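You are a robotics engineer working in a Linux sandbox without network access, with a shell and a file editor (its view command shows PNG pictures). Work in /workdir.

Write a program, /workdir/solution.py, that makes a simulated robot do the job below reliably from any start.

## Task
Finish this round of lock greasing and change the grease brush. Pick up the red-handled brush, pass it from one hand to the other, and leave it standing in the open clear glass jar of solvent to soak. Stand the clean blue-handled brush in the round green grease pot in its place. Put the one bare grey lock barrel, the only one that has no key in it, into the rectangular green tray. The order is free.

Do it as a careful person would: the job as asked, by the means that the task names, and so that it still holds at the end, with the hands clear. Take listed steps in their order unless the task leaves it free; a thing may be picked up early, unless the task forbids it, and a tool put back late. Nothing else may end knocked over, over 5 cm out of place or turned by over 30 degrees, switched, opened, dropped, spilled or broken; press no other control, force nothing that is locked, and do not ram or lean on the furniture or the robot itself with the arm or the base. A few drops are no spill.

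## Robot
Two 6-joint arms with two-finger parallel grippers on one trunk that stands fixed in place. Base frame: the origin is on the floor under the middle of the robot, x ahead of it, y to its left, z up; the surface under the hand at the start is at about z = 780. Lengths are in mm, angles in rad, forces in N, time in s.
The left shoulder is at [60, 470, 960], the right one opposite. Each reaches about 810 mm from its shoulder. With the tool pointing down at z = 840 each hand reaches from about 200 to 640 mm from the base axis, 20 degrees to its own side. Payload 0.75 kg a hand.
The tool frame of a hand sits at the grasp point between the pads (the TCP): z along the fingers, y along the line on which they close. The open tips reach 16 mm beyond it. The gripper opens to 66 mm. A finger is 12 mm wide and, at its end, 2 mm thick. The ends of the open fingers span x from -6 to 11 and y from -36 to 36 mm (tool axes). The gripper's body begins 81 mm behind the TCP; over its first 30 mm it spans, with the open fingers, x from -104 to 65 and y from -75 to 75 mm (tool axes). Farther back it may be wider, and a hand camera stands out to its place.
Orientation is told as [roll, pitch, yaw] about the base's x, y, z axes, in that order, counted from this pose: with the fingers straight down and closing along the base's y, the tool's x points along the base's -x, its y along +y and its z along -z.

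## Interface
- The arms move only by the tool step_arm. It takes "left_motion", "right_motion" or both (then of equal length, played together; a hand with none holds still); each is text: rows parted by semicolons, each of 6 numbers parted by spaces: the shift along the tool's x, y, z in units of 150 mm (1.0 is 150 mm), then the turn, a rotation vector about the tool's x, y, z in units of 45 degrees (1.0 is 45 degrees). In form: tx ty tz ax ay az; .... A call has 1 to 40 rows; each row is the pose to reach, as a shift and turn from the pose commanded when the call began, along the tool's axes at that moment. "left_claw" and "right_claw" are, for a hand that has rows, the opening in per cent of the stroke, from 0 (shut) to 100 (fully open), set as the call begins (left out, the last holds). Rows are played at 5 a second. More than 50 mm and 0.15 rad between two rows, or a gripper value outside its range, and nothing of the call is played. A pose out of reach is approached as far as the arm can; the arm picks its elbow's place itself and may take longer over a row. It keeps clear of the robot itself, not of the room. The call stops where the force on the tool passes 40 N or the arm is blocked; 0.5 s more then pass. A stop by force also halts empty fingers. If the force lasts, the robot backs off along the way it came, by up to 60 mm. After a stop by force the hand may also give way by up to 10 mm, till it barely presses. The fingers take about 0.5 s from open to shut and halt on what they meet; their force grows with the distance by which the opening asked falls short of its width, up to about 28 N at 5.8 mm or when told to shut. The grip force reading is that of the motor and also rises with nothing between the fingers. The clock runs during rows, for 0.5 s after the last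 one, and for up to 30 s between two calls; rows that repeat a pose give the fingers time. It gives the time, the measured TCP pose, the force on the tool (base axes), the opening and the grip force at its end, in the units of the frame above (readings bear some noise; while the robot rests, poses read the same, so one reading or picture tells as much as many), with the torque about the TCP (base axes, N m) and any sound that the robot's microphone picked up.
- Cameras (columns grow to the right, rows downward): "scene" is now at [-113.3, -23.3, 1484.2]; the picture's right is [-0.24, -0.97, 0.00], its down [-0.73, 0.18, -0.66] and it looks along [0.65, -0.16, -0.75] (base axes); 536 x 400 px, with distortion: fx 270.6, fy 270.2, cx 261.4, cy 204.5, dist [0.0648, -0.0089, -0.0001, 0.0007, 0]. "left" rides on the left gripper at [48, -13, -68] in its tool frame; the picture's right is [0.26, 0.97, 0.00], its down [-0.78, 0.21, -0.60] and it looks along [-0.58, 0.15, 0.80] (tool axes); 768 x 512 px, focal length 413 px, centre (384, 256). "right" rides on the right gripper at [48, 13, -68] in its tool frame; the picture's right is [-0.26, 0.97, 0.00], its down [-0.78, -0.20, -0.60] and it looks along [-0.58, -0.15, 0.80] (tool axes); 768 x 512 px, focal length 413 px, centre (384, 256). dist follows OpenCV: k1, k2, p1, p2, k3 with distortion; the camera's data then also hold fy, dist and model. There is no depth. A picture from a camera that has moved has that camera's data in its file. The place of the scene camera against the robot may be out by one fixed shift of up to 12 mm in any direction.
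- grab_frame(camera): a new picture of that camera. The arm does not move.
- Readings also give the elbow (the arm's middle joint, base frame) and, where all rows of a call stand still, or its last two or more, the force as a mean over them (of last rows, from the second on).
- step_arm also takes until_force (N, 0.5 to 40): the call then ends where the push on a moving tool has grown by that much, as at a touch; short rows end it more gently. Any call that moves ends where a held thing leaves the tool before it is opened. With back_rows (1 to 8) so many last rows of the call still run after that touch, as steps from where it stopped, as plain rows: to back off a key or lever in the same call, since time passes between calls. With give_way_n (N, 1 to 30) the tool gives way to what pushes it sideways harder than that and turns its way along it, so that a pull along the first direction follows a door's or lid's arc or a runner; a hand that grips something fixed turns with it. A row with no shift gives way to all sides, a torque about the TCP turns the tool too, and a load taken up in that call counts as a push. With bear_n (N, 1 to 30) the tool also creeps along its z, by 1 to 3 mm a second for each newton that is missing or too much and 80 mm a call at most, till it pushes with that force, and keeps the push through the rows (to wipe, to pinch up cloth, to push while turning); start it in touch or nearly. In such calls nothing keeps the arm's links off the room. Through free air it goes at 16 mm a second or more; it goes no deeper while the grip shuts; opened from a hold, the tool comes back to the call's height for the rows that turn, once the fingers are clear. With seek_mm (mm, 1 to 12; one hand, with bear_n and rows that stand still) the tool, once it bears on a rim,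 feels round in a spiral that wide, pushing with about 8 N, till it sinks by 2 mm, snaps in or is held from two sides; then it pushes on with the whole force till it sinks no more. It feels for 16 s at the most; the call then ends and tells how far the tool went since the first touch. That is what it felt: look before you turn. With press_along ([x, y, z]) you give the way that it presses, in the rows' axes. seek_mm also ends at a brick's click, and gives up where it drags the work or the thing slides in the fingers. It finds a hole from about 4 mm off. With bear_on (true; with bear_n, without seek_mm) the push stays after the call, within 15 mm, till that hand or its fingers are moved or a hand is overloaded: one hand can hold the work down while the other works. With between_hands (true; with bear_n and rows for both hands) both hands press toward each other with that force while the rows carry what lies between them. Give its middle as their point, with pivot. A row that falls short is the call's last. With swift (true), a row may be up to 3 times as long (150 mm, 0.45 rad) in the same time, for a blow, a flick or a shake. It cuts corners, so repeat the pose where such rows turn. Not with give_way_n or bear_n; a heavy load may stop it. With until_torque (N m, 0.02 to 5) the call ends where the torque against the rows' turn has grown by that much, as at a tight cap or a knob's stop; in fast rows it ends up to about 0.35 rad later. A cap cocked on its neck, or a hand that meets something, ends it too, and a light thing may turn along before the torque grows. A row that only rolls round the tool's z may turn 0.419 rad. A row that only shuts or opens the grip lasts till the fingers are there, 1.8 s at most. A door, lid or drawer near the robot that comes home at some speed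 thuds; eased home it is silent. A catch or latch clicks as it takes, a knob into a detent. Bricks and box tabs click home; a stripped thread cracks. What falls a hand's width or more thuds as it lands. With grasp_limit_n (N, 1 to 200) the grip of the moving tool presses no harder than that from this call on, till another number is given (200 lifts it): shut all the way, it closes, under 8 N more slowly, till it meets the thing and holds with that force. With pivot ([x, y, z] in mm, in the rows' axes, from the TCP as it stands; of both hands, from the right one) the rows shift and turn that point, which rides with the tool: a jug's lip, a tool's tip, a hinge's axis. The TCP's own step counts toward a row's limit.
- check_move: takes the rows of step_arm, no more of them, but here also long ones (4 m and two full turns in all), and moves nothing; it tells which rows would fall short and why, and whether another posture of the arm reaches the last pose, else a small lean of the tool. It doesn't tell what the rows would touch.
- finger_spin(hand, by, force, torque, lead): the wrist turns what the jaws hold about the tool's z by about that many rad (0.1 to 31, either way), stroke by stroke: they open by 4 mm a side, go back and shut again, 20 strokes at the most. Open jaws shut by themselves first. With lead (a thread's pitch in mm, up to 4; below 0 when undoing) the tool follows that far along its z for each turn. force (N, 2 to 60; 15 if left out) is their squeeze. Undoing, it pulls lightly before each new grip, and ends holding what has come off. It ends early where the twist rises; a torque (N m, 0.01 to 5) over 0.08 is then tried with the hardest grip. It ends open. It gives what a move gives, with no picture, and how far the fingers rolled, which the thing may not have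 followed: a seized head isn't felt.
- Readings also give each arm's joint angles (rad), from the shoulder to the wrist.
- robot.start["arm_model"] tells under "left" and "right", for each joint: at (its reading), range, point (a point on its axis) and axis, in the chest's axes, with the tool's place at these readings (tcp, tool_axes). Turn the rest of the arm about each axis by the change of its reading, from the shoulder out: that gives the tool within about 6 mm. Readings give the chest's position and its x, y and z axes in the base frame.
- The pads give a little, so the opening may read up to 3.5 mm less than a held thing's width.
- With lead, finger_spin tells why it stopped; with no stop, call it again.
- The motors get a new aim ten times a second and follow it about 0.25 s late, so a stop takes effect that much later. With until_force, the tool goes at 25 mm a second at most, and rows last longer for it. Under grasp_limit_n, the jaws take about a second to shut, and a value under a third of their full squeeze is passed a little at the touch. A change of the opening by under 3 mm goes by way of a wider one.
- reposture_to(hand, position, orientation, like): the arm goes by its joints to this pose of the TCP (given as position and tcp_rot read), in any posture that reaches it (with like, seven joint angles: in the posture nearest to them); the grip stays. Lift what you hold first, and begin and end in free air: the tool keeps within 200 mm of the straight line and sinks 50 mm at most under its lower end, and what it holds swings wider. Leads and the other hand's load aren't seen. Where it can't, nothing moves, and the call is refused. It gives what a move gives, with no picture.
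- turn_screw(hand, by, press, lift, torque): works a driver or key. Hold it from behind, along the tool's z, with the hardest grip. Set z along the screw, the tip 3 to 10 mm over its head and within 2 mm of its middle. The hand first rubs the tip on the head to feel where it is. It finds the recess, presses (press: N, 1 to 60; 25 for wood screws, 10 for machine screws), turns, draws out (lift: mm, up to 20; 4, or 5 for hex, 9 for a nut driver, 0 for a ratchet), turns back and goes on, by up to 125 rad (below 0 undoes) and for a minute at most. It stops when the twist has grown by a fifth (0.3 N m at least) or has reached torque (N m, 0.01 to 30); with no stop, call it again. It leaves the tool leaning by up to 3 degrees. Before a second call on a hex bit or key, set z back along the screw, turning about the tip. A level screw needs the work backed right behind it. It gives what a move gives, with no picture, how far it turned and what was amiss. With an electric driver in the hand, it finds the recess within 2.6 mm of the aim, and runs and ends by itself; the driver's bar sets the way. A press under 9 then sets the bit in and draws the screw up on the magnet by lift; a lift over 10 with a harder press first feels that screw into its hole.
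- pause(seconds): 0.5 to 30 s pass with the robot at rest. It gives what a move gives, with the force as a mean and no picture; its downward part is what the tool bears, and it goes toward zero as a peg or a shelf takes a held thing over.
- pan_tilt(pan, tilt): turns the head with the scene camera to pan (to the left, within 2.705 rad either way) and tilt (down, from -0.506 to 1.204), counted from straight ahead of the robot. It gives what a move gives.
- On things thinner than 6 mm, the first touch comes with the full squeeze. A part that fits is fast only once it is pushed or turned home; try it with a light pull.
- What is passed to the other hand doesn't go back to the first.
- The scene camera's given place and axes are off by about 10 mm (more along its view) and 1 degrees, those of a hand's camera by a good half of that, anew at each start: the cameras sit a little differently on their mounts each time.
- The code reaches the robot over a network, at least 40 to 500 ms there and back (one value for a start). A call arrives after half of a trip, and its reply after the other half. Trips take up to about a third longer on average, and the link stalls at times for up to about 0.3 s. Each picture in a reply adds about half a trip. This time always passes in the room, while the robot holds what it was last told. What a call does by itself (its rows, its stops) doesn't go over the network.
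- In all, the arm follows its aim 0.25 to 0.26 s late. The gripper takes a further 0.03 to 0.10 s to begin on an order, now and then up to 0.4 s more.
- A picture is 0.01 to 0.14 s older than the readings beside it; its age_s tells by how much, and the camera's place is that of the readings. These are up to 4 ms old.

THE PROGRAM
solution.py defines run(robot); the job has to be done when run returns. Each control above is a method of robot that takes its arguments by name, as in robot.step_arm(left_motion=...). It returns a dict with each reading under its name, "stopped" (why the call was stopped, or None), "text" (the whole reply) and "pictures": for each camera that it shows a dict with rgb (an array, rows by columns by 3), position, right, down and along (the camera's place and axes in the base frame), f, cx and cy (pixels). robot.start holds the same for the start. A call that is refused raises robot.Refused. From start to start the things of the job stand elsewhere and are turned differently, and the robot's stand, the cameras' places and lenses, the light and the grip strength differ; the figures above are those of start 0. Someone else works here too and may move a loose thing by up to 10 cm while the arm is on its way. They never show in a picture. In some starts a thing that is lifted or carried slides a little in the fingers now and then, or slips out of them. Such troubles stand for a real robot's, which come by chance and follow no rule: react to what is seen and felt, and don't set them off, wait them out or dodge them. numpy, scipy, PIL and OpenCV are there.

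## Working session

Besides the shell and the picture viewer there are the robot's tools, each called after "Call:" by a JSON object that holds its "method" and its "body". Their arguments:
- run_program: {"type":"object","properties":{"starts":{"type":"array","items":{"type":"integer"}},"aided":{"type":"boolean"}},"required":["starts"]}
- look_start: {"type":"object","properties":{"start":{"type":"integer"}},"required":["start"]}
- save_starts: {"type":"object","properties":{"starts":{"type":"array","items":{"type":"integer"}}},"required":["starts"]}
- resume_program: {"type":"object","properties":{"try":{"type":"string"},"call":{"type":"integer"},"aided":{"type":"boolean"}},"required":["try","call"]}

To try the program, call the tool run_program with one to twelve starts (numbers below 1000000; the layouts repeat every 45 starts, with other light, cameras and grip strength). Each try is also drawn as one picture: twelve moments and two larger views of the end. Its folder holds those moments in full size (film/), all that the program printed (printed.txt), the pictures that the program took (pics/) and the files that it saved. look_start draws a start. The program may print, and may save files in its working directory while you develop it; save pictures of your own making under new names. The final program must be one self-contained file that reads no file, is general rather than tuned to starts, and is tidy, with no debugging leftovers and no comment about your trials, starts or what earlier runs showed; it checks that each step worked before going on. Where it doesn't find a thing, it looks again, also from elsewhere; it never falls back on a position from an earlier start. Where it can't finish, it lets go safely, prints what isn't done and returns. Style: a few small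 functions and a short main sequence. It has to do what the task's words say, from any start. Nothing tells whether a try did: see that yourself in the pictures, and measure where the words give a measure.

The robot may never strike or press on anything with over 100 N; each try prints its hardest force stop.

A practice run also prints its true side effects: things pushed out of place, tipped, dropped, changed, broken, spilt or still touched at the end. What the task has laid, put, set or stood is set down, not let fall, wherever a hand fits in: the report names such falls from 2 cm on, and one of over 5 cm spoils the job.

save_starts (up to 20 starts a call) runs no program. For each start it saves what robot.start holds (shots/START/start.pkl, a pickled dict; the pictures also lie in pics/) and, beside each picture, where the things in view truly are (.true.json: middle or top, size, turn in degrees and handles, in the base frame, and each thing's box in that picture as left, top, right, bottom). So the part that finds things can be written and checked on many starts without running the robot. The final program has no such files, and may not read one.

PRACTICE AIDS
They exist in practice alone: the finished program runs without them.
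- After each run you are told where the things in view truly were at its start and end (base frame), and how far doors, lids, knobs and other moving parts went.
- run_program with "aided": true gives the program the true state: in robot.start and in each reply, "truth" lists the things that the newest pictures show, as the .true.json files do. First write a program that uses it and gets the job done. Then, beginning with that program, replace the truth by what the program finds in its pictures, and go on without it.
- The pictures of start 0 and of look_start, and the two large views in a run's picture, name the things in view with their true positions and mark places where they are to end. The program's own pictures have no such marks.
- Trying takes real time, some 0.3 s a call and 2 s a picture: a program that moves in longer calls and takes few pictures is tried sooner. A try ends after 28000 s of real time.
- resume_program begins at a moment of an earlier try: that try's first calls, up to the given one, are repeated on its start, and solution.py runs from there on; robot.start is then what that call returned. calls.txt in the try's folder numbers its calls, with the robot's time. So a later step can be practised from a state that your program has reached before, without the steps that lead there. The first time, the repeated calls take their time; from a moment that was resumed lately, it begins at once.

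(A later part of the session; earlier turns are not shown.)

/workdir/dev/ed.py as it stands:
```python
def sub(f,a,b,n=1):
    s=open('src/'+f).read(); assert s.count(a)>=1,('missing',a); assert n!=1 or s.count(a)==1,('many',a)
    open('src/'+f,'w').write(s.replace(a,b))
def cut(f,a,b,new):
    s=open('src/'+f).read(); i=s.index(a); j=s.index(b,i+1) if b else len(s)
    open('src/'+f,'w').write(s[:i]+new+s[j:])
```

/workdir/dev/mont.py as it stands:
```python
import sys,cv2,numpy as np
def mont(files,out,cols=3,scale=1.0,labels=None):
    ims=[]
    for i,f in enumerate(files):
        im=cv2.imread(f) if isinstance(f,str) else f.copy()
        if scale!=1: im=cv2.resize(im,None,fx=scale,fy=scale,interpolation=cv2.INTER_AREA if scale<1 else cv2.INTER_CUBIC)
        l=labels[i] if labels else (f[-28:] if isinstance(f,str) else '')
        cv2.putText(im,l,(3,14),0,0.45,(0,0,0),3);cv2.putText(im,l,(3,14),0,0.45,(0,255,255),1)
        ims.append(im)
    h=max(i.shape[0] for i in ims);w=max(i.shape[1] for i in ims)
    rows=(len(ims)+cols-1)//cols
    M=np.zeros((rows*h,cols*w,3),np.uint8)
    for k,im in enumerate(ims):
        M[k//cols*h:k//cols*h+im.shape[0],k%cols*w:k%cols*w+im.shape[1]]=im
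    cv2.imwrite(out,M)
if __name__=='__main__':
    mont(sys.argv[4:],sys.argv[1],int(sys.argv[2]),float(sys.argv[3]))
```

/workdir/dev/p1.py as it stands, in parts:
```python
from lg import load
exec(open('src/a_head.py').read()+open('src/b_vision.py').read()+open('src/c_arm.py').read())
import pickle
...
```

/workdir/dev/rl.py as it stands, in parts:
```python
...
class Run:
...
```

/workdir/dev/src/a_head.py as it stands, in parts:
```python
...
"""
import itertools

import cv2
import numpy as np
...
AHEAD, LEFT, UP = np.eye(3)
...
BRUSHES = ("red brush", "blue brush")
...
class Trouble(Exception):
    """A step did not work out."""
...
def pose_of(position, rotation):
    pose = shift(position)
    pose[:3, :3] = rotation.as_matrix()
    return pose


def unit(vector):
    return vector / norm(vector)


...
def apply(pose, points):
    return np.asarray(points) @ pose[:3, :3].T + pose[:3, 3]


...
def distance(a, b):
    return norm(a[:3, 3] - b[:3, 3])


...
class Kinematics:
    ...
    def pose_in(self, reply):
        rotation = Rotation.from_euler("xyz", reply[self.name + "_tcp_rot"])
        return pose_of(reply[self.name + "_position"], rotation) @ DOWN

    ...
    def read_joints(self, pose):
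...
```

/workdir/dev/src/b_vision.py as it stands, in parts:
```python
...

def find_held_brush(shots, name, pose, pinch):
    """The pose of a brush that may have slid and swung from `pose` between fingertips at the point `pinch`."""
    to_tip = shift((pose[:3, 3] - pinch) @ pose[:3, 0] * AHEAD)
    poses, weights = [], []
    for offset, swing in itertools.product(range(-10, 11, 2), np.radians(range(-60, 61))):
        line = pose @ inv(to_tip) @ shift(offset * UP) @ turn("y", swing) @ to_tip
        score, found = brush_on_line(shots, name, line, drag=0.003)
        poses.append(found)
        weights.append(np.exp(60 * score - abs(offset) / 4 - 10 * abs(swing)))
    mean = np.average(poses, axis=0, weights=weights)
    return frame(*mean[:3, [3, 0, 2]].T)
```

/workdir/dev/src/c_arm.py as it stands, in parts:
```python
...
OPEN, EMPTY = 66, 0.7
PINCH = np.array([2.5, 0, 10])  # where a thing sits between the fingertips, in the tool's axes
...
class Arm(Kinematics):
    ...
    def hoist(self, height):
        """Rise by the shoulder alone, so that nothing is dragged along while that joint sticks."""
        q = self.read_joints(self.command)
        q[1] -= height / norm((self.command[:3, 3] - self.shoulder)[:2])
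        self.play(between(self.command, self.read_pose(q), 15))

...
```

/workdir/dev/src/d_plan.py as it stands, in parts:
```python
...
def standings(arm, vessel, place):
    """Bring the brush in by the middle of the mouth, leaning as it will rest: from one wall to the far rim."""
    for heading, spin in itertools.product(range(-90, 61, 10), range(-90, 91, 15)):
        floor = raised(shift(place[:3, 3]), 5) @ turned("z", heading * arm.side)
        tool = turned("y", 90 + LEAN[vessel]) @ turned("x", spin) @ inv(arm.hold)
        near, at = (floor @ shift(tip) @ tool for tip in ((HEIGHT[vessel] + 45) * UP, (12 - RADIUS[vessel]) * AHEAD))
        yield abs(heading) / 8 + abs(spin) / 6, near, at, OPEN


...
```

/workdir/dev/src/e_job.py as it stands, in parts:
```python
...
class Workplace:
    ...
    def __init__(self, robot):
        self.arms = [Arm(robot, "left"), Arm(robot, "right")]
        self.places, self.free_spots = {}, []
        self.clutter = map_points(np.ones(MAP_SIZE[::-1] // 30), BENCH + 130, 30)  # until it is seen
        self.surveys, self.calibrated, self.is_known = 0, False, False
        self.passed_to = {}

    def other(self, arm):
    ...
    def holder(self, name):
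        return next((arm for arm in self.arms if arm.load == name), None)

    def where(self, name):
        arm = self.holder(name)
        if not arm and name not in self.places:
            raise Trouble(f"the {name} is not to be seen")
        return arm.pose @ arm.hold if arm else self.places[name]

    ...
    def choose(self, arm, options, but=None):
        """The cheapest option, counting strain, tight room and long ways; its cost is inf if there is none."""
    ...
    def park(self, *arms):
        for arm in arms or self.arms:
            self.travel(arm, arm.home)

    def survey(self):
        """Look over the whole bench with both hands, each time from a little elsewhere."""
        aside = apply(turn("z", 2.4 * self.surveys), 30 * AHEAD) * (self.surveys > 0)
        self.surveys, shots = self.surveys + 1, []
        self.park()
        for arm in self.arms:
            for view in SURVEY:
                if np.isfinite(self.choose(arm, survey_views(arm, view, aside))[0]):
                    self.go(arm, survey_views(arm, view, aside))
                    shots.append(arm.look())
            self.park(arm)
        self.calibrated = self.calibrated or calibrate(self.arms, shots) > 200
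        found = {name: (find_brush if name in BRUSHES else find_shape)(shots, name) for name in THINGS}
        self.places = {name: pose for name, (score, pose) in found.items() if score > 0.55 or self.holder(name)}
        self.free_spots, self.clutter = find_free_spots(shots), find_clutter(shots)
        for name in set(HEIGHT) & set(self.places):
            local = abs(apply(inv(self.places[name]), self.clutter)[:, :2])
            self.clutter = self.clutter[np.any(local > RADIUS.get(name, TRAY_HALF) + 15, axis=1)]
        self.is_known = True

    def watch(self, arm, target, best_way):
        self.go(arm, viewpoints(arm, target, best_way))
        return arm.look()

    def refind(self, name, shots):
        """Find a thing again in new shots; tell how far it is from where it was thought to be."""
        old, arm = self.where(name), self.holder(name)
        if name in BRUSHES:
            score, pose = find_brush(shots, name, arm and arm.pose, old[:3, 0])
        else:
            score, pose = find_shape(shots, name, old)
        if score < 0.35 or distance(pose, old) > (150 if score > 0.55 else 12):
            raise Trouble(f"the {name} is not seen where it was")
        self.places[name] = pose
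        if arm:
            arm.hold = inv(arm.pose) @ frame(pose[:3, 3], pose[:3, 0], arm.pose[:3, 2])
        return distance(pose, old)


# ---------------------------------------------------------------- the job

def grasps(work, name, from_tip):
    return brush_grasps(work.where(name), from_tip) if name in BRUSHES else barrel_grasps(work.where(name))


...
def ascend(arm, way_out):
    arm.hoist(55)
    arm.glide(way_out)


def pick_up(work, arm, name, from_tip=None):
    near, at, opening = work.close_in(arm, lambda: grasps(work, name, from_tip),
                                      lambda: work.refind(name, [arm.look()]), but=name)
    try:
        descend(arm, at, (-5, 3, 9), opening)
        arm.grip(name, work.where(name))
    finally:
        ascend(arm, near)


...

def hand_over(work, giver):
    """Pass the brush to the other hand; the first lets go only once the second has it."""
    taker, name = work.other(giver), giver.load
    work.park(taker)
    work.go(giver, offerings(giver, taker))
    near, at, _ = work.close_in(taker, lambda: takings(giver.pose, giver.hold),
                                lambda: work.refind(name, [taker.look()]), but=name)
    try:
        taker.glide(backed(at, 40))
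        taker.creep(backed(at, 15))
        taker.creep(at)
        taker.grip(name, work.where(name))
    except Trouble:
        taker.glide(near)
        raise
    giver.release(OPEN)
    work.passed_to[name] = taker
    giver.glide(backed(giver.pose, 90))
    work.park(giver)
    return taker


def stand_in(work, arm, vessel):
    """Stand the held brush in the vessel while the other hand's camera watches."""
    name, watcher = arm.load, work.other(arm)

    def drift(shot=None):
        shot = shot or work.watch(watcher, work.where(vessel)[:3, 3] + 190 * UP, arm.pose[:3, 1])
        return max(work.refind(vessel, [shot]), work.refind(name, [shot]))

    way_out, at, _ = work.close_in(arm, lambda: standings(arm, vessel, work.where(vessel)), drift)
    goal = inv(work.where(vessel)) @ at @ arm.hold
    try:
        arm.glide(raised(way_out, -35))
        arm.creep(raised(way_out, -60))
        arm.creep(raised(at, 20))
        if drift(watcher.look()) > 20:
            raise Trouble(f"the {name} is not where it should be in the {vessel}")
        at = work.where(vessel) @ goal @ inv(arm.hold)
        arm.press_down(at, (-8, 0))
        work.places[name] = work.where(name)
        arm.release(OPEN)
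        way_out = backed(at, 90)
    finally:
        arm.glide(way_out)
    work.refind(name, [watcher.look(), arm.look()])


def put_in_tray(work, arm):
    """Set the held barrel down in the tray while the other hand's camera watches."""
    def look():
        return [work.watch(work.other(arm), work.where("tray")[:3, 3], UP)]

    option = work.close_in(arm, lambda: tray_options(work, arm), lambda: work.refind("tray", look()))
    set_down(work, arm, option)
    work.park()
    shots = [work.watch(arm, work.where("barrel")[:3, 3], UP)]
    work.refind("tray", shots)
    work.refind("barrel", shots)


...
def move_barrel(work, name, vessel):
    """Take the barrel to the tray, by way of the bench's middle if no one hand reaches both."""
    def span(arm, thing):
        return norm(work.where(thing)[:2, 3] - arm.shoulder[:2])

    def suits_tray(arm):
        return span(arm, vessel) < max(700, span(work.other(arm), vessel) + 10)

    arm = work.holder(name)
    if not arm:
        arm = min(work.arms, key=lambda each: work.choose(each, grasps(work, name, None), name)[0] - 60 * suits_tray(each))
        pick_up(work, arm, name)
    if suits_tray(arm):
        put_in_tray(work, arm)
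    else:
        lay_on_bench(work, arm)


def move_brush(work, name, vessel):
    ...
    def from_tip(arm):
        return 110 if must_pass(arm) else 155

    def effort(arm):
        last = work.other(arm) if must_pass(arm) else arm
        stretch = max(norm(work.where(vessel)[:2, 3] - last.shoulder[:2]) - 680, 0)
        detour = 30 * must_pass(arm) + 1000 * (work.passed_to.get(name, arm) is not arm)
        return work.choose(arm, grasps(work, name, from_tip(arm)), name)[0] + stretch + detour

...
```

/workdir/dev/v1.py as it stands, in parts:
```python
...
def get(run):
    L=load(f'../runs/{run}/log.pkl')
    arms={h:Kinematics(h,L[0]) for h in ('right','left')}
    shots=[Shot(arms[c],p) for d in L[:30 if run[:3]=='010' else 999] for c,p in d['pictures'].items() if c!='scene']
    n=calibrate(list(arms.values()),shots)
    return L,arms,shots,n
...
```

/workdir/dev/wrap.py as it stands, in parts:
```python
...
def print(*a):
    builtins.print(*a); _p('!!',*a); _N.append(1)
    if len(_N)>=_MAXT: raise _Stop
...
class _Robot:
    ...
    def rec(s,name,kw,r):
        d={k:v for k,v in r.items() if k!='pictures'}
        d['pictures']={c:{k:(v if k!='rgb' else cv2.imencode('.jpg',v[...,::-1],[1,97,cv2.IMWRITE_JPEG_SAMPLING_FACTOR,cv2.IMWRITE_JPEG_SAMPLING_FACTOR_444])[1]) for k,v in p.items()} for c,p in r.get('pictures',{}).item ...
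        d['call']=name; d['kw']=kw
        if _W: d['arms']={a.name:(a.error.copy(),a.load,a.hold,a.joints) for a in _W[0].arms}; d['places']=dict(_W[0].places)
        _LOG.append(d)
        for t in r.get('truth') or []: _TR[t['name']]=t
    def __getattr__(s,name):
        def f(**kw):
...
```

```bash
cd /workdir/dev; python3 - <<'E'
from ed import *
cut('e_job.py','    def refind(self','# ---------------------------------------------------------------- the job','''    def refind(self, name, shots):
        """Find a thing again in new shots; tell how far it is from where it was thought to be."""
        old, arm = self.where(name), self.holder(name)
        if arm:
            arm.hold = inv(arm.pose) @ find_held_brush(shots, name, old, apply(arm.pose, PINCH))
        else:
            score, pose = find(shots, name, old)
            if score < 0.35 or distance(pose, old) > (150 if score > 0.55 else 20):
                raise Trouble(f"the {name} is not seen where it was")
            self.places[name] = pose
        return distance(self.where(name), old)


''')
sub('e_job.py','(find_brush if name in BRUSHES else find_shape)(shots, name) for','find(shots, name) for')
sub('b_vision.py','def find_held_brush(','''def find(shots, name, near=None):
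    return (find_brush if name in BRUSHES else find_shape)(shots, name, near)


def find_held_brush(''')
sub('e_job.py','arm.hoist(55)','arm.hoist(75)')
sub('e_job.py','''    work.refind(name, [watcher.look(), arm.look()])
''','''    shots = [watcher.look(), arm.look()]
    work.park(watcher)
    work.refind(name, shots + [work.watch(arm, work.where(vessel)[:3, 3] + 100 * UP, UP)])
''')
sub('e_job.py',"work.where(vessel)[:3, 3] + 190 * UP, arm.pose[:3, 1])","(work.where(vessel) + 2 * arm.pose)[:3, 3] / 3, arm.pose[:3, 1])")
sub('d_plan.py','''    for heading, spin in itertools.product(range(-90, 61, 10), range(-90, 91, 15)):''','''    other_hands_view = unit(place[:3, 3] - [350, 80 * arm.side, 1000])
    for heading, spin in itertools.product(range(-90, 61, 10), range(-90, 91, 15)):''')
sub('d_plan.py','yield abs(heading) / 8 + abs(spin) / 6, near, at, OPEN','yield abs(heading) / 8 + abs(spin) / 6 - 40 * abs(at[:3, 1] @ other_hands_view), near, at, OPEN')
sub('e_job.py','        self.passed_to = {}\n','        self.passed_to, self.pick_ups = {}, Counter()\n')
sub('a_head.py','import itertools\n','import itertools\nfrom collections import Counter\n')
sub('e_job.py','''def pick_up(work, arm, name, from_tip=None):
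''','''def pick_up_cost(work, arm, name, from_tip=None):
    """What it takes this hand to pick the thing up; each earlier try of its own counts against it."""
    return work.choose(arm, grasps(work, name, from_tip), but=name)[0] + 25 * work.pick_ups[arm, name]


def pick_up(work, arm, name, from_tip=None):
    work.pick_ups[arm, name] += 1
''')
sub('e_job.py','work.choose(each, grasps(work, name, None), name)[0] - 60 * suits_tray(each)','pick_up_cost(work, each, name) - 45 * suits_tray(each)')
sub('e_job.py','work.choose(arm, grasps(work, name, from_tip(arm)), name)[0] + stretch','pick_up_cost(work, arm, name, from_tip(arm)) + stretch')
E
python3 - <<'E'
s=open('/workdir/dev/wrap.py').read()
s=s.replace("for t in r.get('truth') or []: _TR[t['name']]=t","for t in r.get('truth') or []:\n            if t['name']!='parts tray' or abs(t['centre'][0]%50-15)>0.5 or t['centre'][1]<300: _TR[t['name']]=t")
s=s.replace("_MAXT=2","_MAXT=4")
open('/workdir/dev/wrap.py','w').write(s)
E
./build.sh; cat > s.py <<'E'
"""summary of runs"""
import sys,glob,pickle,numpy as np,re
for f in sorted(sum((glob.glob(f'/workdir/runs/{a}*/out.txt') for a in sys.argv[1:]),[])):
    print('#',f.split('/')[-2])
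    o=[]
    for l in open(f):
        if l.startswith('=='): o.append('\n '+l[3:].strip())
        elif l.startswith('!!'): o.append('\n'+l.strip())
        elif l.startswith('  choose') and 'viewp' not in l: o.append('c'+l.split()[3])
        elif l.startswith('  find'):
            m=re.match(r'  find (\w+)( brush)? (\d+) (\S+)',l); o.append(f'{m[1]}/{m[3]}={m[4]}')
        elif l.startswith('  calib'): o.append('cal'+l.split()[1])
        elif ' o0 ' in l: o.append('W'+l.split(' w ')[1].split()[0])
        elif l.startswith('Trace'): o.append('CRASH')
    print(' '.join(o))
E
```

```text
1004 sol.py
```

Call:
{"method": "run_program", "body": {"starts": [3,4,6,7,9,11,13,16], "aided": true}}

```text
start 3: the program ran to its end; ended at 325 s after 148 calls; force stops 0; side effects: none; picture: runs/017_start3/film.png
truly, at the start (base frame, mm): grease brush middle [273.0, -101.0, 784.0], turned -91.0 degrees; wash jar middle [435.0, 165.0, 821.0], turned -12.0 degrees; clean brush middle [436.0, -198.0, 784.0], turned 90.0 degrees; grease pot middle [521.0, -344.0, 814.0], turned -150.0 degrees; lock barrel middle [566.0, -136.0, 786.0], turned 112.0 degrees; parts tray middle [592.0, 0.0, 797.0], turned 12.0 degrees; sample key middle [610.0, 240.0, 855.0], turned 90.0 degrees; test lock middle [610.0, 246.0, 832.0], turned to 0.0 degrees (shut 0.0, open 90.0)
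truly, at the end (base frame, mm): grease brush middle [478.0, 165.0, 891.0], turned -179.0 degrees; wash jar middle [435.0, 165.0, 821.0], turned -12.0 degrees; clean brush middle [582.0, -331.0, 872.0], turned -160.0 degrees; grease pot middle [521.0, -344.0, 814.0], turned -150.0 degrees; lock barrel middle [605.0, -3.0, 790.0], turned 175.0 degrees; parts tray middle [594.0, -3.0, 797.0], turned 12.0 degrees; zero key middle [554.0, -514.0, 830.0], slid to -0.0 (shut 0.0, open 6.0); count key middle [554.0, -543.0, 830.0], slid to -0.0 (shut 0.0, open 6.0)
truly, parts that move: test lock turns from 0 (shut) to 90 (open) degrees: 0 at the start, 0 to 0 on the way, 0 at the end; grease pump slides from 0 (shut) to 22 (open) mm: -0 at the start, -0 to -0 on the way, -0 at the end; spare key turns from -30 (shut) to 150 (open) degrees: -0 at the start, -0 to -0 on the way, -0 at the end; zero key slides from 0 (shut) to 6 (open) mm: -0 at the start, -0 to -0 on the way, -0 at the end; count key slides from 0 (shut) to 6 (open) mm: -0 at the start, -0 to -0 on the way, -0 at the end

start 4: the program ran to its end; ended at 375 s after 174 calls; force stops 0; side effects: none; picture: runs/017_start4/film.png
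truly, at the start (base frame, mm): grease brush middle [349.0, -178.0, 784.0], turned 66.0 degrees; wash jar middle [423.0, 171.0, 821.0], turned 114.0 degrees; clean brush middle [474.0, -85.0, 784.0], turned -99.0 degrees; grease pot middle [529.0, -290.0, 814.0], turned -64.0 degrees; lock barrel middle [566.0, -86.0, 786.0], turned 112.0 degrees; parts tray middle [601.0, 97.0, 797.0], turned -132.0 degrees
truly, at the end (base frame, mm): grease brush middle [467.0, 170.0, 890.0], turned -180.0 degrees; wash jar middle [423.0, 171.0, 821.0], turned 114.0 degrees; clean brush middle [591.0, -290.0, 872.0], turned -171.0 degrees; grease pot middle [529.0, -290.0, 814.0], turned -64.0 degrees; lock barrel middle [597.0, 100.0, 790.0], turned 145.0 degrees; parts tray middle [599.0, 97.0, 797.0], turned -132.0 degrees; zero key middle [554.0, -464.0, 830.0], slid to -0.0 (shut 0.0, open 6.0); count key middle [554.0, -493.0, 830.0], slid to -0.0 (shut 0.0, open 6.0); sample key middle [610.0, 290.0, 855.0], turned 90.0 degrees
truly, parts that move: zero key slides from 0 (shut) to 6 (open) mm: -0 at the start, -0 to -0 on the way, -0 at the end; count key slides from 0 (shut) to 6 (open) mm: -0 at the start, -0 to -0 on the way, -0 at the end; test lock turns from 0 (shut) to 90 (open) degrees: 0 at the start, 0 to 0 on the way, 0 at the end; spare key turns from -30 (shut) to 150 (open) degrees: -0 at the start, -0 to -0 on the way, -0 at the end; grease pump slides from 0 (shut) to 22 (open) mm: -0 at the start, -0 to -0 on the way, -0 at the end

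start 6: the program ran to its end; ended at 302 s after 144 calls; force stops 0; side effects: none; picture: runs/017_start6/film.png
truly, at the start (base frame, mm): grease brush middle [343.0, -161.0, 784.0], turned -94.0 degrees; wash jar middle [472.0, 179.0, 821.0], turned 116.0 degrees; clean brush middle [478.0, -253.0, 784.0], turned -94.0 degrees; grease pot middle [575.0, -396.0, 814.0], turned -123.0 degrees; lock barrel middle [616.0, -185.0, 786.0], turned 112.0 degrees; parts tray middle [649.0, -79.0, 797.0], turned 98.0 degrees
truly, at the end (base frame, mm): grease brush middle [513.0, 167.0, 892.0], turned 166.0 degrees; wash jar middle [472.0, 179.0, 821.0], turned 116.0 degrees; clean brush middle [636.0, -385.0, 871.0], turned -163.0 degrees; grease pot middle [575.0, -396.0, 814.0], turned -123.0 degrees; lock barrel middle [668.0, -93.0, 790.0], turned 126.0 degrees; parts tray middle [649.0, -79.0, 797.0], turned 98.0 degrees
truly, parts that move: test lock turns from 0 (shut) to 90 (open) degrees: 0 at the start, 0 to 0 on the way, 0 at the end; spare key turns from -30 (shut) to 150 (open) degrees: -0 at the start, -0 to -0 on the way, -0 at the end; grease pump slides from 0 (shut) to 22 (open) mm: -0 at the start, -0 to -0 on the way, -0 at the end; zero key slides from 0 (shut) to 6 (open) mm: -0 at the start, -0 to -0 on the way, -0 at the end; count key slides from 0 (shut) to 6 (open) mm: -0 at the start, -0 to -0 on the way, -0 at the end

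start 7: the program ran to its end; ended at 373 s after 174 calls; force stops 0; side effects: none; picture: runs/017_start7/film.png
truly, at the start (base frame, mm): grease brush middle [292.0, -76.0, 784.0], turned 76.0 degrees; wash jar middle [470.0, 312.0, 821.0], turned 28.0 degrees; clean brush middle [408.0, -159.0, 784.0], turned 88.0 degrees; grease pot middle [545.0, -209.0, 814.0], turned 89.0 degrees; lock barrel middle [566.0, -36.0, 786.0], turned 112.0 degrees; parts tray middle [652.0, 89.0, 797.0], turned 99.0 degrees; sample key middle [610.0, 340.0, 855.0], turned 90.0 degrees; test lock middle [610.0, 346.0, 832.0], turned to 0.0 degrees (shut 0.0, open 90.0)
truly, at the end (base frame, mm): grease brush middle [513.0, 317.0, 890.0], turned -169.0 degrees; wash jar middle [470.0, 312.0, 821.0], turned 28.0 degrees; clean brush middle [607.0, -215.0, 871.0], turned -178.0 degrees; grease pot middle [545.0, -209.0, 814.0], turned 89.0 degrees; lock barrel middle [647.0, 118.0, 790.0], turned 18.0 degrees; parts tray middle [649.0, 88.0, 797.0], turned 98.0 degrees; zero key middle [554.0, -414.0, 830.0], slid to -0.0 (shut 0.0, open 6.0); count key middle [554.0, -443.0, 830.0], slid to -0.0 (shut 0.0, open 6.0); desk lamp middle [415.0, -701.0, 1008.0], turned 145.0 degrees; sample key middle [610.0, 340.0, 855.0], turned 90.0 degrees
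truly, parts that move: test lock turns from 0 (shut) to 90 (open) degrees: 0 at the start, 0 to 0 on the way, 0 at the end; spare key turns from -30 (shut) to 150 (open) degrees: -0 at the start, -0 to -0 on the way, -0 at the end; zero key slides from 0 (shut) to 6 (open) mm: -0 at the start, -0 to -0 on the way, -0 at the end; count key slides from 0 (shut) to 6 (open) mm: -0 at the start, -0 to -0 on the way, -0 at the end; grease pump slides from 0 (shut) to 22 (open) mm: -0 at the start, -0 to -0 on the way, -0 at the end

start 9: the program ran to its end; ended at 410 s after 192 calls; force stops 1, the hardest at 40 N; side effects: none; picture: runs/017_start9/film.png
truly, at the start (base frame, mm): grease brush middle [318.0, -249.0, 784.0], turned -95.0 degrees; wash jar middle [639.0, 88.0, 821.0], turned 156.0 degrees; clean brush middle [437.0, -163.0, 784.0], turned 99.0 degrees; grease pot middle [551.0, -347.0, 814.0], turned -65.0 degrees; lock barrel middle [566.0, -186.0, 786.0], turned 112.0 degrees; parts tray middle [610.0, -73.0, 797.0], turned 22.0 degrees; lock set middle [695.0, -336.0, 789.0], turned 150.0 degrees; sample key middle [610.0, 190.0, 855.0], turned 90.0 degrees; test lock middle [610.0, 196.0, 832.0], turned to 0.0 degrees (shut 0.0, open 90.0); key pair middle [744.0, -398.0, 809.0], turned 79.0 degrees
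truly, at the end (base frame, mm): grease brush middle [675.0, 113.0, 891.0], turned -146.0 degrees; wash jar middle [639.0, 88.0, 821.0], turned 156.0 degrees; clean brush middle [610.0, -328.0, 871.0], turned -154.0 degrees; grease pot middle [551.0, -347.0, 814.0], turned -65.0 degrees; lock barrel middle [612.0, -69.0, 790.0], turned 43.0 degrees; parts tray middle [607.0, -76.0, 797.0], turned 22.0 degrees; grease pump middle [657.0, 500.0, 976.0], slid to -0.0 (shut 0.0, open 22.0); zero key middle [554.0, -564.0, 830.0], slid to -0.0 (shut 0.0, open 6.0); count key middle [554.0, -593.0, 830.0], slid to -0.0 (shut 0.0, open 6.0)
truly, parts that move: test lock turns from 0 (shut) to 90 (open) degrees: 0 at the start, 0 to 0 on the way, 0 at the end; grease pump slides from 0 (shut) to 22 (open) mm: -0 at the start, -0 to -0 on the way, -0 at the end; spare key turns from -30 (shut) to 150 (open) degrees: -0 at the start, -0 to -0 on the way, -0 at the end; zero key slides from 0 (shut) to 6 (open) mm: -0 at the start, -0 to -0 on the way, -0 at the end; count key slides from 0 (shut) to 6 (open) mm: -0 at the start, -0 to -0 on the way, -0 at the end
Looking again: the right arm was stopped.

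start 11: the program ran to its end; ended at 360 s after 147 calls; force stops 0; side effects: none; picture: runs/017_start11/film.png
truly, at the start (base frame, mm): grease brush middle [299.0, -250.0, 784.0], turned 93.0 degrees; wash jar middle [560.0, 92.0, 821.0], turned 121.0 degrees; clean brush middle [427.0, -182.0, 784.0], turned -66.0 degrees; grease pot middle [572.0, -362.0, 814.0], turned 15.0 degrees; lock barrel middle [566.0, -186.0, 786.0], turned 112.0 degrees; parts tray middle [643.0, -59.0, 797.0], turned 75.0 degrees; sample key middle [610.0, 190.0, 855.0], turned 90.0 degrees; test lock middle [610.0, 196.0, 832.0], turned to 0.0 degrees (shut 0.0, open 90.0)
truly, at the end (base frame, mm): grease brush middle [602.0, 84.0, 891.0], turned 175.0 degrees; wash jar middle [560.0, 92.0, 821.0], turned 121.0 degrees; clean brush middle [634.0, -359.0, 875.0], turned -170.0 degrees; grease pot middle [570.0, -368.0, 814.0], turned 21.0 degrees; lock barrel middle [652.0, -57.0, 790.0], turned 87.0 degrees; parts tray middle [642.0, -64.0, 797.0], turned 75.0 degrees; grease pump middle [657.0, 500.0, 976.0], slid to -0.0 (shut 0.0, open 22.0); zero key middle [554.0, -564.0, 830.0], slid to -0.0 (shut 0.0, open 6.0)
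truly, parts that move: test lock turns from 0 (shut) to 90 (open) degrees: 0 at the start, 0 to 0 on the way, 0 at the end; grease pump slides from 0 (shut) to 22 (open) mm: -0 at the start, -0 to -0 on the way, -0 at the end; spare key turns from -30 (shut) to 150 (open) degrees: -0 at the start, -0 to -0 on the way, -0 at the end; zero key slides from 0 (shut) to 6 (open) mm: -0 at the start, -0 to -0 on the way, -0 at the end; count key slides from 0 (shut) to 6 (open) mm: -0 at the start, -0 to -0 on the way, -0 at the end

start 13: the program ran to its end; ended at 360 s after 171 calls; force stops 0; side effects: none; picture: runs/017_start13/film.png
truly, at the start (base frame, mm): grease brush middle [292.0, -158.0, 784.0], turned 103.0 degrees; wash jar middle [492.0, 262.0, 821.0], turned -87.0 degrees; clean brush middle [443.0, 32.0, 784.0], turned -72.0 degrees; grease pot middle [546.0, -242.0, 814.0], turned 165.0 degrees; lock barrel middle [566.0, -36.0, 786.0], turned 112.0 degrees; parts tray middle [652.0, 68.0, 797.0], turned -94.0 degrees
truly, at the end (base frame, mm): grease brush middle [534.0, 254.0, 892.0], turned 176.0 degrees; wash jar middle [492.0, 262.0, 821.0], turned -87.0 degrees; clean brush middle [595.0, -205.0, 870.0], turned -139.0 degrees; grease pot middle [546.0, -242.0, 814.0], turned 165.0 degrees; lock barrel middle [663.0, 103.0, 790.0], turned -73.0 degrees; parts tray middle [650.0, 72.0, 797.0], turned -96.0 degrees; zero key middle [554.0, -414.0, 830.0], slid to -0.0 (shut 0.0, open 6.0); count key middle [554.0, -443.0, 830.0], slid to -0.0 (shut 0.0, open 6.0); desk lamp middle [415.0, -701.0, 1008.0], turned 145.0 degrees; sample key middle [610.0, 340.0, 855.0], turned 90.0 degrees
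truly, parts that move: zero key slides from 0 (shut) to 6 (open) mm: -0 at the start, -0 to -0 on the way, -0 at the end; count key slides from 0 (shut) to 6 (open) mm: -0 at the start, -0 to -0 on the way, -0 at the end; test lock turns from 0 (shut) to 90 (open) degrees: 0 at the start, 0 to 0 on the way, 0 at the end; spare key turns from -30 (shut) to 150 (open) degrees: -0 at the start, -0 to -0 on the way, -0 at the end; grease pump slides from 0 (shut) to 22 (open) mm: -0 at the start, -0 to -0 on the way, -0 at the end

start 16: the program ran to its end; ended at 293 s after 142 calls; force stops 0; side effects: none; picture: runs/017_start16/film.png
truly, at the start (base frame, mm): grease brush middle [293.0, -185.0, 784.0], turned -86.0 degrees; wash jar middle [561.0, 148.0, 821.0], turned -165.0 degrees; clean brush middle [457.0, -92.0, 784.0], turned -94.0 degrees; grease pot middle [570.0, -352.0, 814.0], turned 6.0 degrees; lock barrel middle [566.0, -136.0, 786.0], turned 112.0 degrees; parts tray middle [620.0, -19.0, 797.0], turned 43.0 degrees; sample key middle [610.0, 240.0, 855.0], turned 90.0 degrees; test lock middle [610.0, 246.0, 832.0], turned to 0.0 degrees (shut 0.0, open 90.0)
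truly, at the end (base frame, mm): grease brush middle [601.0, 131.0, 892.0], turned 163.0 degrees; wash jar middle [561.0, 148.0, 821.0], turned -165.0 degrees; clean brush middle [633.0, -352.0, 879.0], turned -172.0 degrees; grease pot middle [567.0, -356.0, 814.0], turned 11.0 degrees; lock barrel middle [606.0, -33.0, 790.0], turned -147.0 degrees; parts tray middle [619.0, -18.0, 797.0], turned 43.0 degrees; zero key middle [554.0, -514.0, 830.0], slid to -0.0 (shut 0.0, open 6.0); count key middle [554.0, -543.0, 830.0], slid to -0.0 (shut 0.0, open 6.0); grease pump middle [657.0, 550.0, 976.0], slid to -0.0 (shut 0.0, open 22.0)
truly, parts that move: test lock turns from 0 (shut) to 90 (open) degrees: 0 at the start, 0 to 0 on the way, 0 at the end; grease pump slides from 0 (shut) to 22 (open) mm: -0 at the start, -0 to -0 on the way, -0 at the end; spare key turns from -30 (shut) to 150 (open) degrees: -0 at the start, -0 to -0 on the way, -0 at the end; zero key slides from 0 (shut) to 6 (open) mm: -0 at the start, -0 to -0 on the way, -0 at the end; count key slides from 0 (shut) to 6 (open) mm: -0 at the start, -0 to -0 on the way, -0 at the end
```

```bash
cd /workdir/dev; python3 s.py 017 | grep -v "^ *$" | cut -c1-170 | awk '/^#/{printf "\n"} {printf "%s;", $0}' | sed 's/pick_up/PU/g;s/hand_over/HO/g;s/stand_in/SI/g;s/put_in_tray/PT/g;s/ brush//g;s/right/R/g;s/left/L/g'; echo; grep -B9 -A3 '!!' ../runs/017_start9/out.txt | cut -c1-330; sed -n '/== stand_in right pot/,$p' ../runs/017_start11/out.txt | grep -v "PIC" | cut -c1-210 | head -22
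```

```text
# 017_start11;cal1374 red/12=0.87 blue/12=0.87 jar/12=0.87 pot/12=0.92 tray/12=0.93 barrel/12=0.72 cinf c18.0 ; PU R barrel c18.0 barrel/1=0.78 c11.8 W12.0 ; PT R c93.5 tray/1=0.93 c96.8 tray/1=0.9 barrel/1=0.85 cinf c11.6 ; PU R red 110 c11.6 red/1=0.8 c5.4 W6.3 ; HO R c12.4 c1.5 c-2.0 W2.6 ; SI L jar c-19.9 jar/1=0.8 c-22.5 jar/1=0.75 red/3=0.83 cinf c8.2 ; PU R blue 155 c8.2 blue/1=0.68 c3.4 W5.3 ; SI R pot c-26.4 pot/1=0.89 c-28.8 pot/1=0.84 blue/3=0.72;
# 017_start13;cal1408 red/12=0.85 blue/12=0.89 jar/12=0.81 pot/12=0.89 tray/12=0.9 barrel/12=0.86 cinf c53.5 ; PU R barrel c53.5 barrel/1=0.87 c49.8 W33.2 ; lay_on_bench R c160.0 c27.2 c48.2 ; PU L barrel c27.2 barrel/1=0.96 c9.1 W12.3 ; PT L c134.4 tray/1=0.84 c124.4 tray/1=0.9 barrel/1=0.9 c37.2 c9.9 ; PU R red 110 c9.9 red/1=0.76 c3.7 W6.4 ; HO R c12.0 c0.9 c-3.0 W3.5 ; SI L jar c-21.7 jar/1=0.78 c-24.9 jar/1=0.76 red/3=0.73 c30.7 c60.7 ; PU R blue 155 c60.7 blue/1=0.63 c57.0 W5.0 ; SI R pot c-14.4 pot/1=0.91 c-18.7 pot/1=0.88 blue/3=0.72;
# 017_start16;cal1434 red/12=0.9 blue/12=0.89 jar/12=0.89 pot/12=0.92 tray/12=0.91 barrel/12=0.85 cinf c34.3 ; PU R barrel c34.3 barrel/1=0.91 c31.2 W32.4 ; PT R c111.3 tray/1=0.96 c102.0 tray/1=0.94 barrel/1=0.94 c108.7 c7.7 ; PU R red 110 c7.7 red/1=0.78 c4.0 W6.5 ; HO R c7.7 c1.7 c-2.6 W2.2 ; SI L jar c-21.8 jar/1=0.8 c-24.4 jar/1=0.69 red/3=0.8 cinf c12.8 ; PU R blue 155 c12.8 blue/1=0.67 c9.2 W5.4 ; SI R pot c-27.1 pot/1=0.97 c-29.5 pot/1=0.91 blue/3=0.74;
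# 017_start3;cal1392 red/12=0.75 blue/12=0.88 jar/12=0.87 pot/12=0.91 tray/12=0.95 barrel/12=0.84 cinf c26.4 ; PU R barrel c26.4 barrel/1=0.86 c21.3 W12.5 ; PT R c84.8 tray/1=0.89 c78.4 tray/1=0.95 barrel/1=0.91 c33.2 c6.6 ; PU R red 110 c6.6 red/1=0.8 c4.0 W6.2 ; HO R c8.3 c1.5 c-1.8 W3.1 ; SI L jar c-17.3 jar/1=0.65 c-24.2 jar/1=0.6 red/3=0.67 cinf c9.0 ; PU R blue 155 c9.0 blue/1=0.65 c3.4 W5.6 ; SI R pot c-18.5 pot/1=0.94 c-27.7 pot/1=0.71 blue/3=0.69;
# 017_start4;cal1369 red/12=0.9 blue/12=0.89 jar/12=0.89 pot/12=0.95 tray/12=0.93 barrel/12=0.81 cinf c39.8 ; PU R barrel c39.8 barrel/1=0.89 c35.9 W32.8 ; lay_on_bench R c158.8 c9.2 c35.7 ; PU L barrel c9.2 barrel/1=0.89 c8.4 W12.4 ; PT L c50.3 tray/1=0.95 c45.7 tray/1=0.93 barrel/1=0.85 cinf c18.5 ; PU R red 110 c18.5 red/1=0.77 c11.2 W6.5 ; HO R c11.4 c4.6 c-1.7 W2.7 ; SI L jar c-15.7 jar/1=0.81 c-24.6 jar/1=0.73 red/3=0.79 cinf c14.6 ; PU R blue 155 c14.6 blue/1=0.66 c11.3 W5.3 ; SI R pot c-24.2 pot/1=0.95 c-27.6 pot/1=0.71 blue/3=0.73;
# 017_start6;cal1397 red/12=0.92 blue/12=0.84 jar/12=0.88 pot/12=0.92 tray/12=0.94 barrel/12=0.79 cinf c46.1 ; PU R barrel c46.1 barrel/1=0.94 c44.7 W12.4 ; PT R c112.5 tray/1=0.88 c103.2 tray/1=0.92 barrel/1=0.97 cinf c7.0 ; PU R red 110 c7.0 red/1=0.79 c3.7 W6.1 ; HO R c8.0 c1.5 c-2.0 W2.7 ; SI L jar c-18.0 jar/1=0.86 c-21.3 jar/1=0.79 red/3=0.8 cinf c7.7 ; PU R blue 155 c7.7 blue/1=0.69 c3.7 W5.3 ; SI R pot c-27.2 pot/1=0.89 c-29.7 pot/1=0.66 blue/3=0.68;
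# 017_start7;cal1440 red/12=0.89 blue/12=0.88 jar/12=0.74 pot/12=0.89 tray/12=0.93 barrel/12=0.83 cinf c55.2 ; PU R barrel c55.2 barrel/1=0.87 c51.1 W33.0 ; lay_on_bench R c163.4 c37.9 c42.4 ; PU L barrel c37.9 barrel/1=0.91 c15.7 W12.2 ; PT L c111.4 tray/1=0.97 c109.9 tray/1=0.91 barrel/1=0.86 c15.8 c24.7 ; PU R red 110 c24.7 red/1=0.79 c17.3 W6.3 ; HO R c11.6 c4.3 c-1.0 W3.0 ; SI L jar c-15.0 jar/1=0.81 c-23.9 jar/1=0.71 red/3=0.75 c131.0 c9.1 ; PU R blue 155 c9.1 blue/1=0.68 c3.2 W5.5 ; SI R pot c-18.0 pot/1=0.94 c-27.0 pot/1=0.78 blue/3=0.78;
# 017_start9;cal1444 red/12=0.92 blue/12=0.86 jar/12=0.85 pot/12=0.92 tray/12=0.93 barrel/12=0.82 cinf c15.7 ; PU R barrel c15.7 barrel/1=0.84 c14.2 W12.5 ;!! Looking again: the R arm was stopped. red/12=0.92 blue/12=0.86 jar/12=0.81 pot/12=0.92 tray/12=0.92 barrel/12=0.8 cinf c15.1 ; PU R barrel c15.1 barrel/1=0.89 c10.8 W12.5 ; PT R c47.6 tray/1=0.96 c45.2 tray/1=0.96 barrel/1=0.96 cinf c9.3 ; PU R red 110 c9.3 red/1=0.8 c5.9 W6.2 ; HO R c8.4 c1.5 c-1.9 W3.2 ; SI L jar c-8.3 jar/1=0.84 c-11.9 jar/1=0.76 red/3=0.8 cinf c8.8 ; PU R blue 155 c8.8 blue/1=0.68 c3.4 W5.6 ; SI R pot c-19.3 pot/1=0.88 c-27.9 pot/1=0.64 blue/3=0.67;
38 r t95.0 n4 o36 [ 561.5 -184.5  842.9] low46.8 lag [ 2.5 -0.8  6.9] 0.4 F [6. 2. 6.] w 36.3    
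39 r t96.0 n2  [ 561.5 -183.5  820.2] low24.1 lag [2.5 0.2 6.2] 0.4 F [5. 2. 5.] w 36.3    
40 r t97.4 n4  [ 559.6 -184.3  802.5] low6.4 lag [ 3.2 -0.3  7.8] 0.8 F [6. 2. 6.] w 36.3    
41 r t98.5 n2  [ 558.7 -184.6  795.2] low-0.9 lag [ 3.  -1.2  9.9] 0.4 F [-28. -17.   8.] w 34.6    
42 r t99.6 n2  [ 561.2 -183.3  795.2] low-0.9 lag [ 5.2 -0.8 18.2] 0.8 F [14.  6. 19.] w 38.0    
43 r t100.4 n1  [ 560.3 -183.7  795.3] low-0.8 lag [ 4.3 -1.2 10.1] 0.8 F [20. 10. 11.] w 36.3    
44 r t101.4 n3 o0 [ 558.  -184.4  795.3] low-0.7 lag [0. 0. 0.] 0.0 F [11.  7.  4.] w 12.5 stopped in row 1 (right hand): the force on the tool passed its limit at 40 N (the readings are from after the stop); the commanded pose is now the measured one  ['stops so far: 1, the hardest at 40 N'] 
45 r t103.3 n6  [ 568.6 -178.4  850.7] low54.1 lag [ -3.6  -2.2 -19.9] 2.0 F [ 0.  0. -8.] w 13.2   ['stops so far: 1, the hardest at 40 N'] 
46 r t104.4 n2  [ 567.4 -203.9  893.9] low97.8 lag [-2.1  2.6  3. ] 0.8 F [-24. -12.  -5.] w 13.2   ['stops so far: 1, the hardest at 40 N'] 
!! Looking again: the right arm was stopped.
47 l t105.4 n2 o66 [ 249.7  401.9 1100.4] low304.0 lag [-0.2  1.7 -0.4] 0.9 F [-0.  0. -2.] w 66.0   ['stops so far: 1, the hardest at 40 N'] 
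48 r t110.9 n24 o66 [ 344.8 -354.6 1098.6] low301.6 lag [ 1.6  1.2 -2.3] 0.4 F [13.  6.  6.] w 65.9   ['heard: thud', 'stops so far: 1, the hardest at 40 N'] 
49 r t113.3 n9 o66 [ 243.  -401.  1099.7] low303.0 lag [ 1.1  0.5 -0.3] 1.0 F [10.  3.  6.] w 65.9   ['stops so far: 1, the hardest at 40 N'] 
== stand_in right pot
  choose right standings -26.4 [ 641.4 -360.5  903.6] x[-7.  -1.2 -7.1] z[ 5.2  6.  -6.1] 66 0.0s
125 r t312.7 n20  [ 669.5 -354.5 1014.7] low218.0 lag [-2.5  0.5  0.1] 0.4 F [-13.   0.   0.] w 5.4    ([661.0, -353.0, 985.0], -170.0, 53, [887.0, 1083.0])
  choose left viewpoints -30.4 [ 352.1  -15.4 1133.4] x[-4.3  7.5 -5. ] z[ 2.5 -4.3 -8.7] 66 0.0s
126 l t318.5 n24 o66 [ 350.8  -10.8 1138.1] low339.8 lag [-1.3  4.7  4.7] 0.5 F [-11.  20. -10.] w 65.8    
127 l t319.6 n1 o66 [ 350.7  -11.8 1138.5] low340.2 lag [-1.4  3.7  5.1] 0.4 F [ -9.  18. -12.] w 65.8    
  find pot 1 0.89 (array([ 568., -365.,  780.]), 0, 0) true ([572.0, -362.0, 814.0], 15.0, 0, [780.0, 848.0]) 0.1s
  hold [163.7   0.   13.9] x[10.  -0.   0.2] z[-0.2 -0.  10. ]
  choose right standings -28.8 [ 646.4 -356.4  907.3] x[-7.1 -1.4 -6.9] z[ 5.   6.  -6.3] 66 0.0s
129 r t322.8 n3  [ 675.8 -352.6 1017.5] low220.6 lag [-1.2 -1.6 -0.9] 0.5 F [-25.  -0.  -6.] w 5.4    ([667.0, -351.0, 988.0], -170.0, 53, [891.0, 1085.0])
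130 r t324.1 n2  [ 675.9 -352.8  988.9] low192.0 lag [-1.  -1.8  5.5] 0.6 F [ 6. -1.  6.] w 5.4    ([667.0, -351.0, 959.0], -170.0, 53, [862.0, 1057.0])
131 r t326.5 n7  [ 678.  -351.   958.8] low161.9 lag [ 0.1 -1.7  6.1] 0.6 F [ 6. -1.  6.] w 5.4    ([669.0, -350.0, 929.0], -169.0, 52, [832.0, 1026.0])
132 r t329.6 n10  [ 644.9 -352.4  904. ] low107.0 lag [ -1.7   2.4 -17.2] 1.9 F [19.  1. -5.] w 5.4    ([634.0, -351.0, 875.0], -170.0, 51, [782.0, 969.0])
  find pot 1 0.84 (array([ 569., -368.,  780.]), 0, 0) true ([571.0, -363.0, 814.0], 16.0, 0, [780.0, 848.0]) 0.0s
  hold [169.7   0.   14. ] x[10.  -0.   0.2] z[-0.2 -0.  10. ]
134 r t332.9 n4  [ 648.4 -359.5  912.8] low115.8 lag [ -4.4   1.5 -24. ] 2.7 F [ 2.  0. -8.] w 5.4    ([639.0, -358.0, 883.0], -170.0, 52, [787.0, 980.0])
135 r t334.2 n1  [ 650.8 -360.3  915. ] low118.1 lag [ -4.7  -0.3 -20.5] 2.7 F [-2. -0. -5.] w 5.4    ([642.0, -359.0, 885.0], -170.0, 53, [788.0, 983.0])
136 r t335.5 n1  [ 651.5 -360.6  916.1] low119.2 lag [ -4.   -0.5 -23. ] 2.5 F [-4.  0. -9.] w 5.4    ([642.0, -359.0, 886.0], -170.0, 53, [789.0, 984.0])
137 r t337.0 n2 o11 [ 652.5 -360.5  918.8] low120.9 lag [ -2.9  -0.4 -20.3] 2.3 F [-5.  1. -8.] w 11.3    
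138 r t338.8 n2 o66 [ 653.1 -360.1  920.2] low112.8 lag [ -2.3   0.  -19. ] 2.1 F [ 9. -1. -4.] w 65.9    
139 r t340.5 n4  [ 608.9 -411.2  953. ] low144.7 lag [  2.    1.3 -15.2] 1.6 F [20. -2. -3.] w 65.9    
142 l t347.9 n24 o66 [ 243.8  398.2 1101.5] low303.9 lag [ 2.7 -0.4  0.6] 0.9 F [10. -5.  7.] w 65.8    
```

```bash
cd /workdir/dev; cat > h1.py <<'E'
from rl import *
np.set_printoptions(precision=2)
for nm in sys.argv[1:]:
    R=Run(nm)
    for h,a in R.arms.items():
        cmd=a.pose_in(R.L[0]); q0=a.read_joints(cmd); rows=[]
        for d in R.L[1:]:
            if d['call']=='step_arm' and h+'_motion' in d['kw']:
                rr=np.array([[float(x) for x in r.split()] for r in d['kw'][h+'_motion'].split(';')])
                cs=[cmd@pose_of(r[:3]*150,Rotation.from_rotvec(r[3:]*np.pi/4)) for r in rr]
                qs=np.array([a.read_joints(c) for c in [cmd]+cs]); cmd=cs[-1]
                if d['stopped']: cmd=a.pose_in(d); continue
                q=a.read_joints(a.pose_in(d)); dq=np.diff(qs,axis=0)
                mono=np.where((dq>=-1e-4).all(0)&(q-q0>0.01),1,np.where((dq<=1e-4).all(0)&(q-q0<-0.01),-1,0))
                r=norm((apply(cmd,[0,0,-150])-a.shoulder)[:2])
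                rows.append(np.r_[mono,np.degrees(q-qs[-1]),r]); q0=q
        D=np.array(rows); o=f'{nm} {h[0]}'
        for s in (1,-1):
            k=D[:,1]==s; A=np.c_[np.ones(k.sum()),(D[k,12]-500)/100]; c=np.linalg.lstsq(A,D[k,7],rcond=None)[0]
            o+=f' | q2 {s} n{k.sum()} {c} sd{np.std(A@c-D[k,7]):.2f}'
        for j in (0,2,3,4,5): o+=f' | q{j+1} '+' '.join(f'{np.median(D[D[:,j]==s,6+j]):.2f}' for s in (1,-1))
        print(o)
E
python3 h1.py 017_start{3,4,6,7,9,11,13,16}
```

```text
017_start3 l | q2 1 n15 [-0.76  0.33] sd0.16 | q2 -1 n12 [1.6  0.43] sd0.12 | q1 -0.11 -0.50 | q3 -0.11 0.50 | q4 0.65 0.66 | q5 -0.32 0.27 | q6 -0.50 -0.06
017_start3 r | q2 1 n27 [-0.27  0.33] sd0.25 | q2 -1 n23 [2.12 0.54] sd0.17 | q1 -0.25 0.05 | q3 -0.40 0.44 | q4 0.16 0.43 | q5 -0.25 0.52 | q6 -0.30 0.09
017_start4 l | q2 1 n24 [-0.65  0.16] sd0.19 | q2 -1 n19 [1.73 0.52] sd0.24 | q1 -0.23 -0.56 | q3 -0.23 0.35 | q4 0.34 0.40 | q5 -0.27 0.18 | q6 -0.36 -0.02
017_start4 r | q2 1 n28 [-0.32  0.34] sd0.20 | q2 -1 n23 [1.88 0.53] sd0.21 | q1 -0.12 -0.01 | q3 -0.33 0.46 | q4 0.18 0.58 | q5 -0.12 0.41 | q6 -0.51 -0.00
017_start6 l | q2 1 n13 [-0.85  0.25] sd0.24 | q2 -1 n14 [1.8  0.47] sd0.25 | q1 -0.18 -0.97 | q3 -0.31 0.70 | q4 0.24 0.71 | q5 -0.23 0.39 | q6 -0.68 0.17
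017_start6 r | q2 1 n29 [-0.35  0.39] sd0.24 | q2 -1 n26 [2.1  0.55] sd0.17 | q1 -0.16 0.17 | q3 -0.33 0.42 | q4 -0.20 0.23 | q5 -0.31 0.54 | q6 -0.21 0.16
017_start7 l | q2 1 n27 [-0.49  0.26] sd0.24 | q2 -1 n21 [1.99 0.59] sd0.23 | q1 -0.19 -0.13 | q3 -0.21 0.25 | q4 -0.04 0.62 | q5 -0.35 0.39 | q6 -0.23 0.00
017_start7 r | q2 1 n27 [-0.51  0.2 ] sd0.24 | q2 -1 n25 [1.94 0.53] sd0.16 | q1 -0.15 -0.09 | q3 -0.29 0.47 | q4 0.47 0.49 | q5 -0.41 0.37 | q6 -0.35 0.06
017_start9 l | q2 1 n19 [-0.56  0.41] sd0.24 | q2 -1 n19 [2.06 0.54] sd0.26 | q1 -0.27 -0.46 | q3 -0.14 0.39 | q4 0.34 0.79 | q5 -0.30 0.25 | q6 -0.57 0.10
017_start9 r | q2 1 n36 [-0.85  0.2 ] sd0.38 | q2 -1 n33 [1.27 0.52] sd0.41 | q1 -0.07 0.14 | q3 -0.05 0.81 | q4 0.07 0.01 | q5 -0.62 0.09 | q6 -0.18 0.23
017_start11 l | q2 1 n12 [-0.69  0.3 ] sd0.21 | q2 -1 n14 [1.74 0.47] sd0.19 | q1 -0.21 -0.89 | q3 -0.20 0.49 | q4 0.43 0.82 | q5 -0.29 0.53 | q6 -0.53 0.19
017_start11 r | q2 1 n27 [-0.28  0.4 ] sd0.25 | q2 -1 n22 [1.93 0.57] sd0.23 | q1 -0.13 0.06 | q3 -0.38 0.50 | q4 0.04 0.26 | q5 -0.19 0.42 | q6 -0.33 0.21
017_start13 l | q2 1 n27 [-0.48  0.  ] sd0.18 | q2 -1 n20 [1.95 0.55] sd0.31 | q1 -0.27 -0.45 | q3 -0.18 0.39 | q4 0.49 0.70 | q5 -0.29 0.32 | q6 -0.53 0.03
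017_start13 r | q2 1 n29 [-0.55  0.1 ] sd0.21 | q2 -1 n24 [1.98 0.52] sd0.23 | q1 -0.19 -0.09 | q3 -0.21 0.40 | q4 0.13 0.62 | q5 -0.29 0.29 | q6 -0.38 0.21
017_start16 l | q2 1 n11 [-0.61  0.3 ] sd0.13 | q2 -1 n12 [1.67 0.54] sd0.23 | q1 -0.25 -0.84 | q3 -0.20 0.40 | q4 0.17 0.81 | q5 -0.10 0.35 | q6 -0.46 0.17
017_start16 r | q2 1 n28 [-0.4   0.24] sd0.24 | q2 -1 n25 [2.18 0.59] sd0.16 | q1 -0.18 -0.04 | q3 -0.37 0.24 | q4 0.20 0.36 | q5 -0.10 0.48 | q6 -0.44 0.08
```

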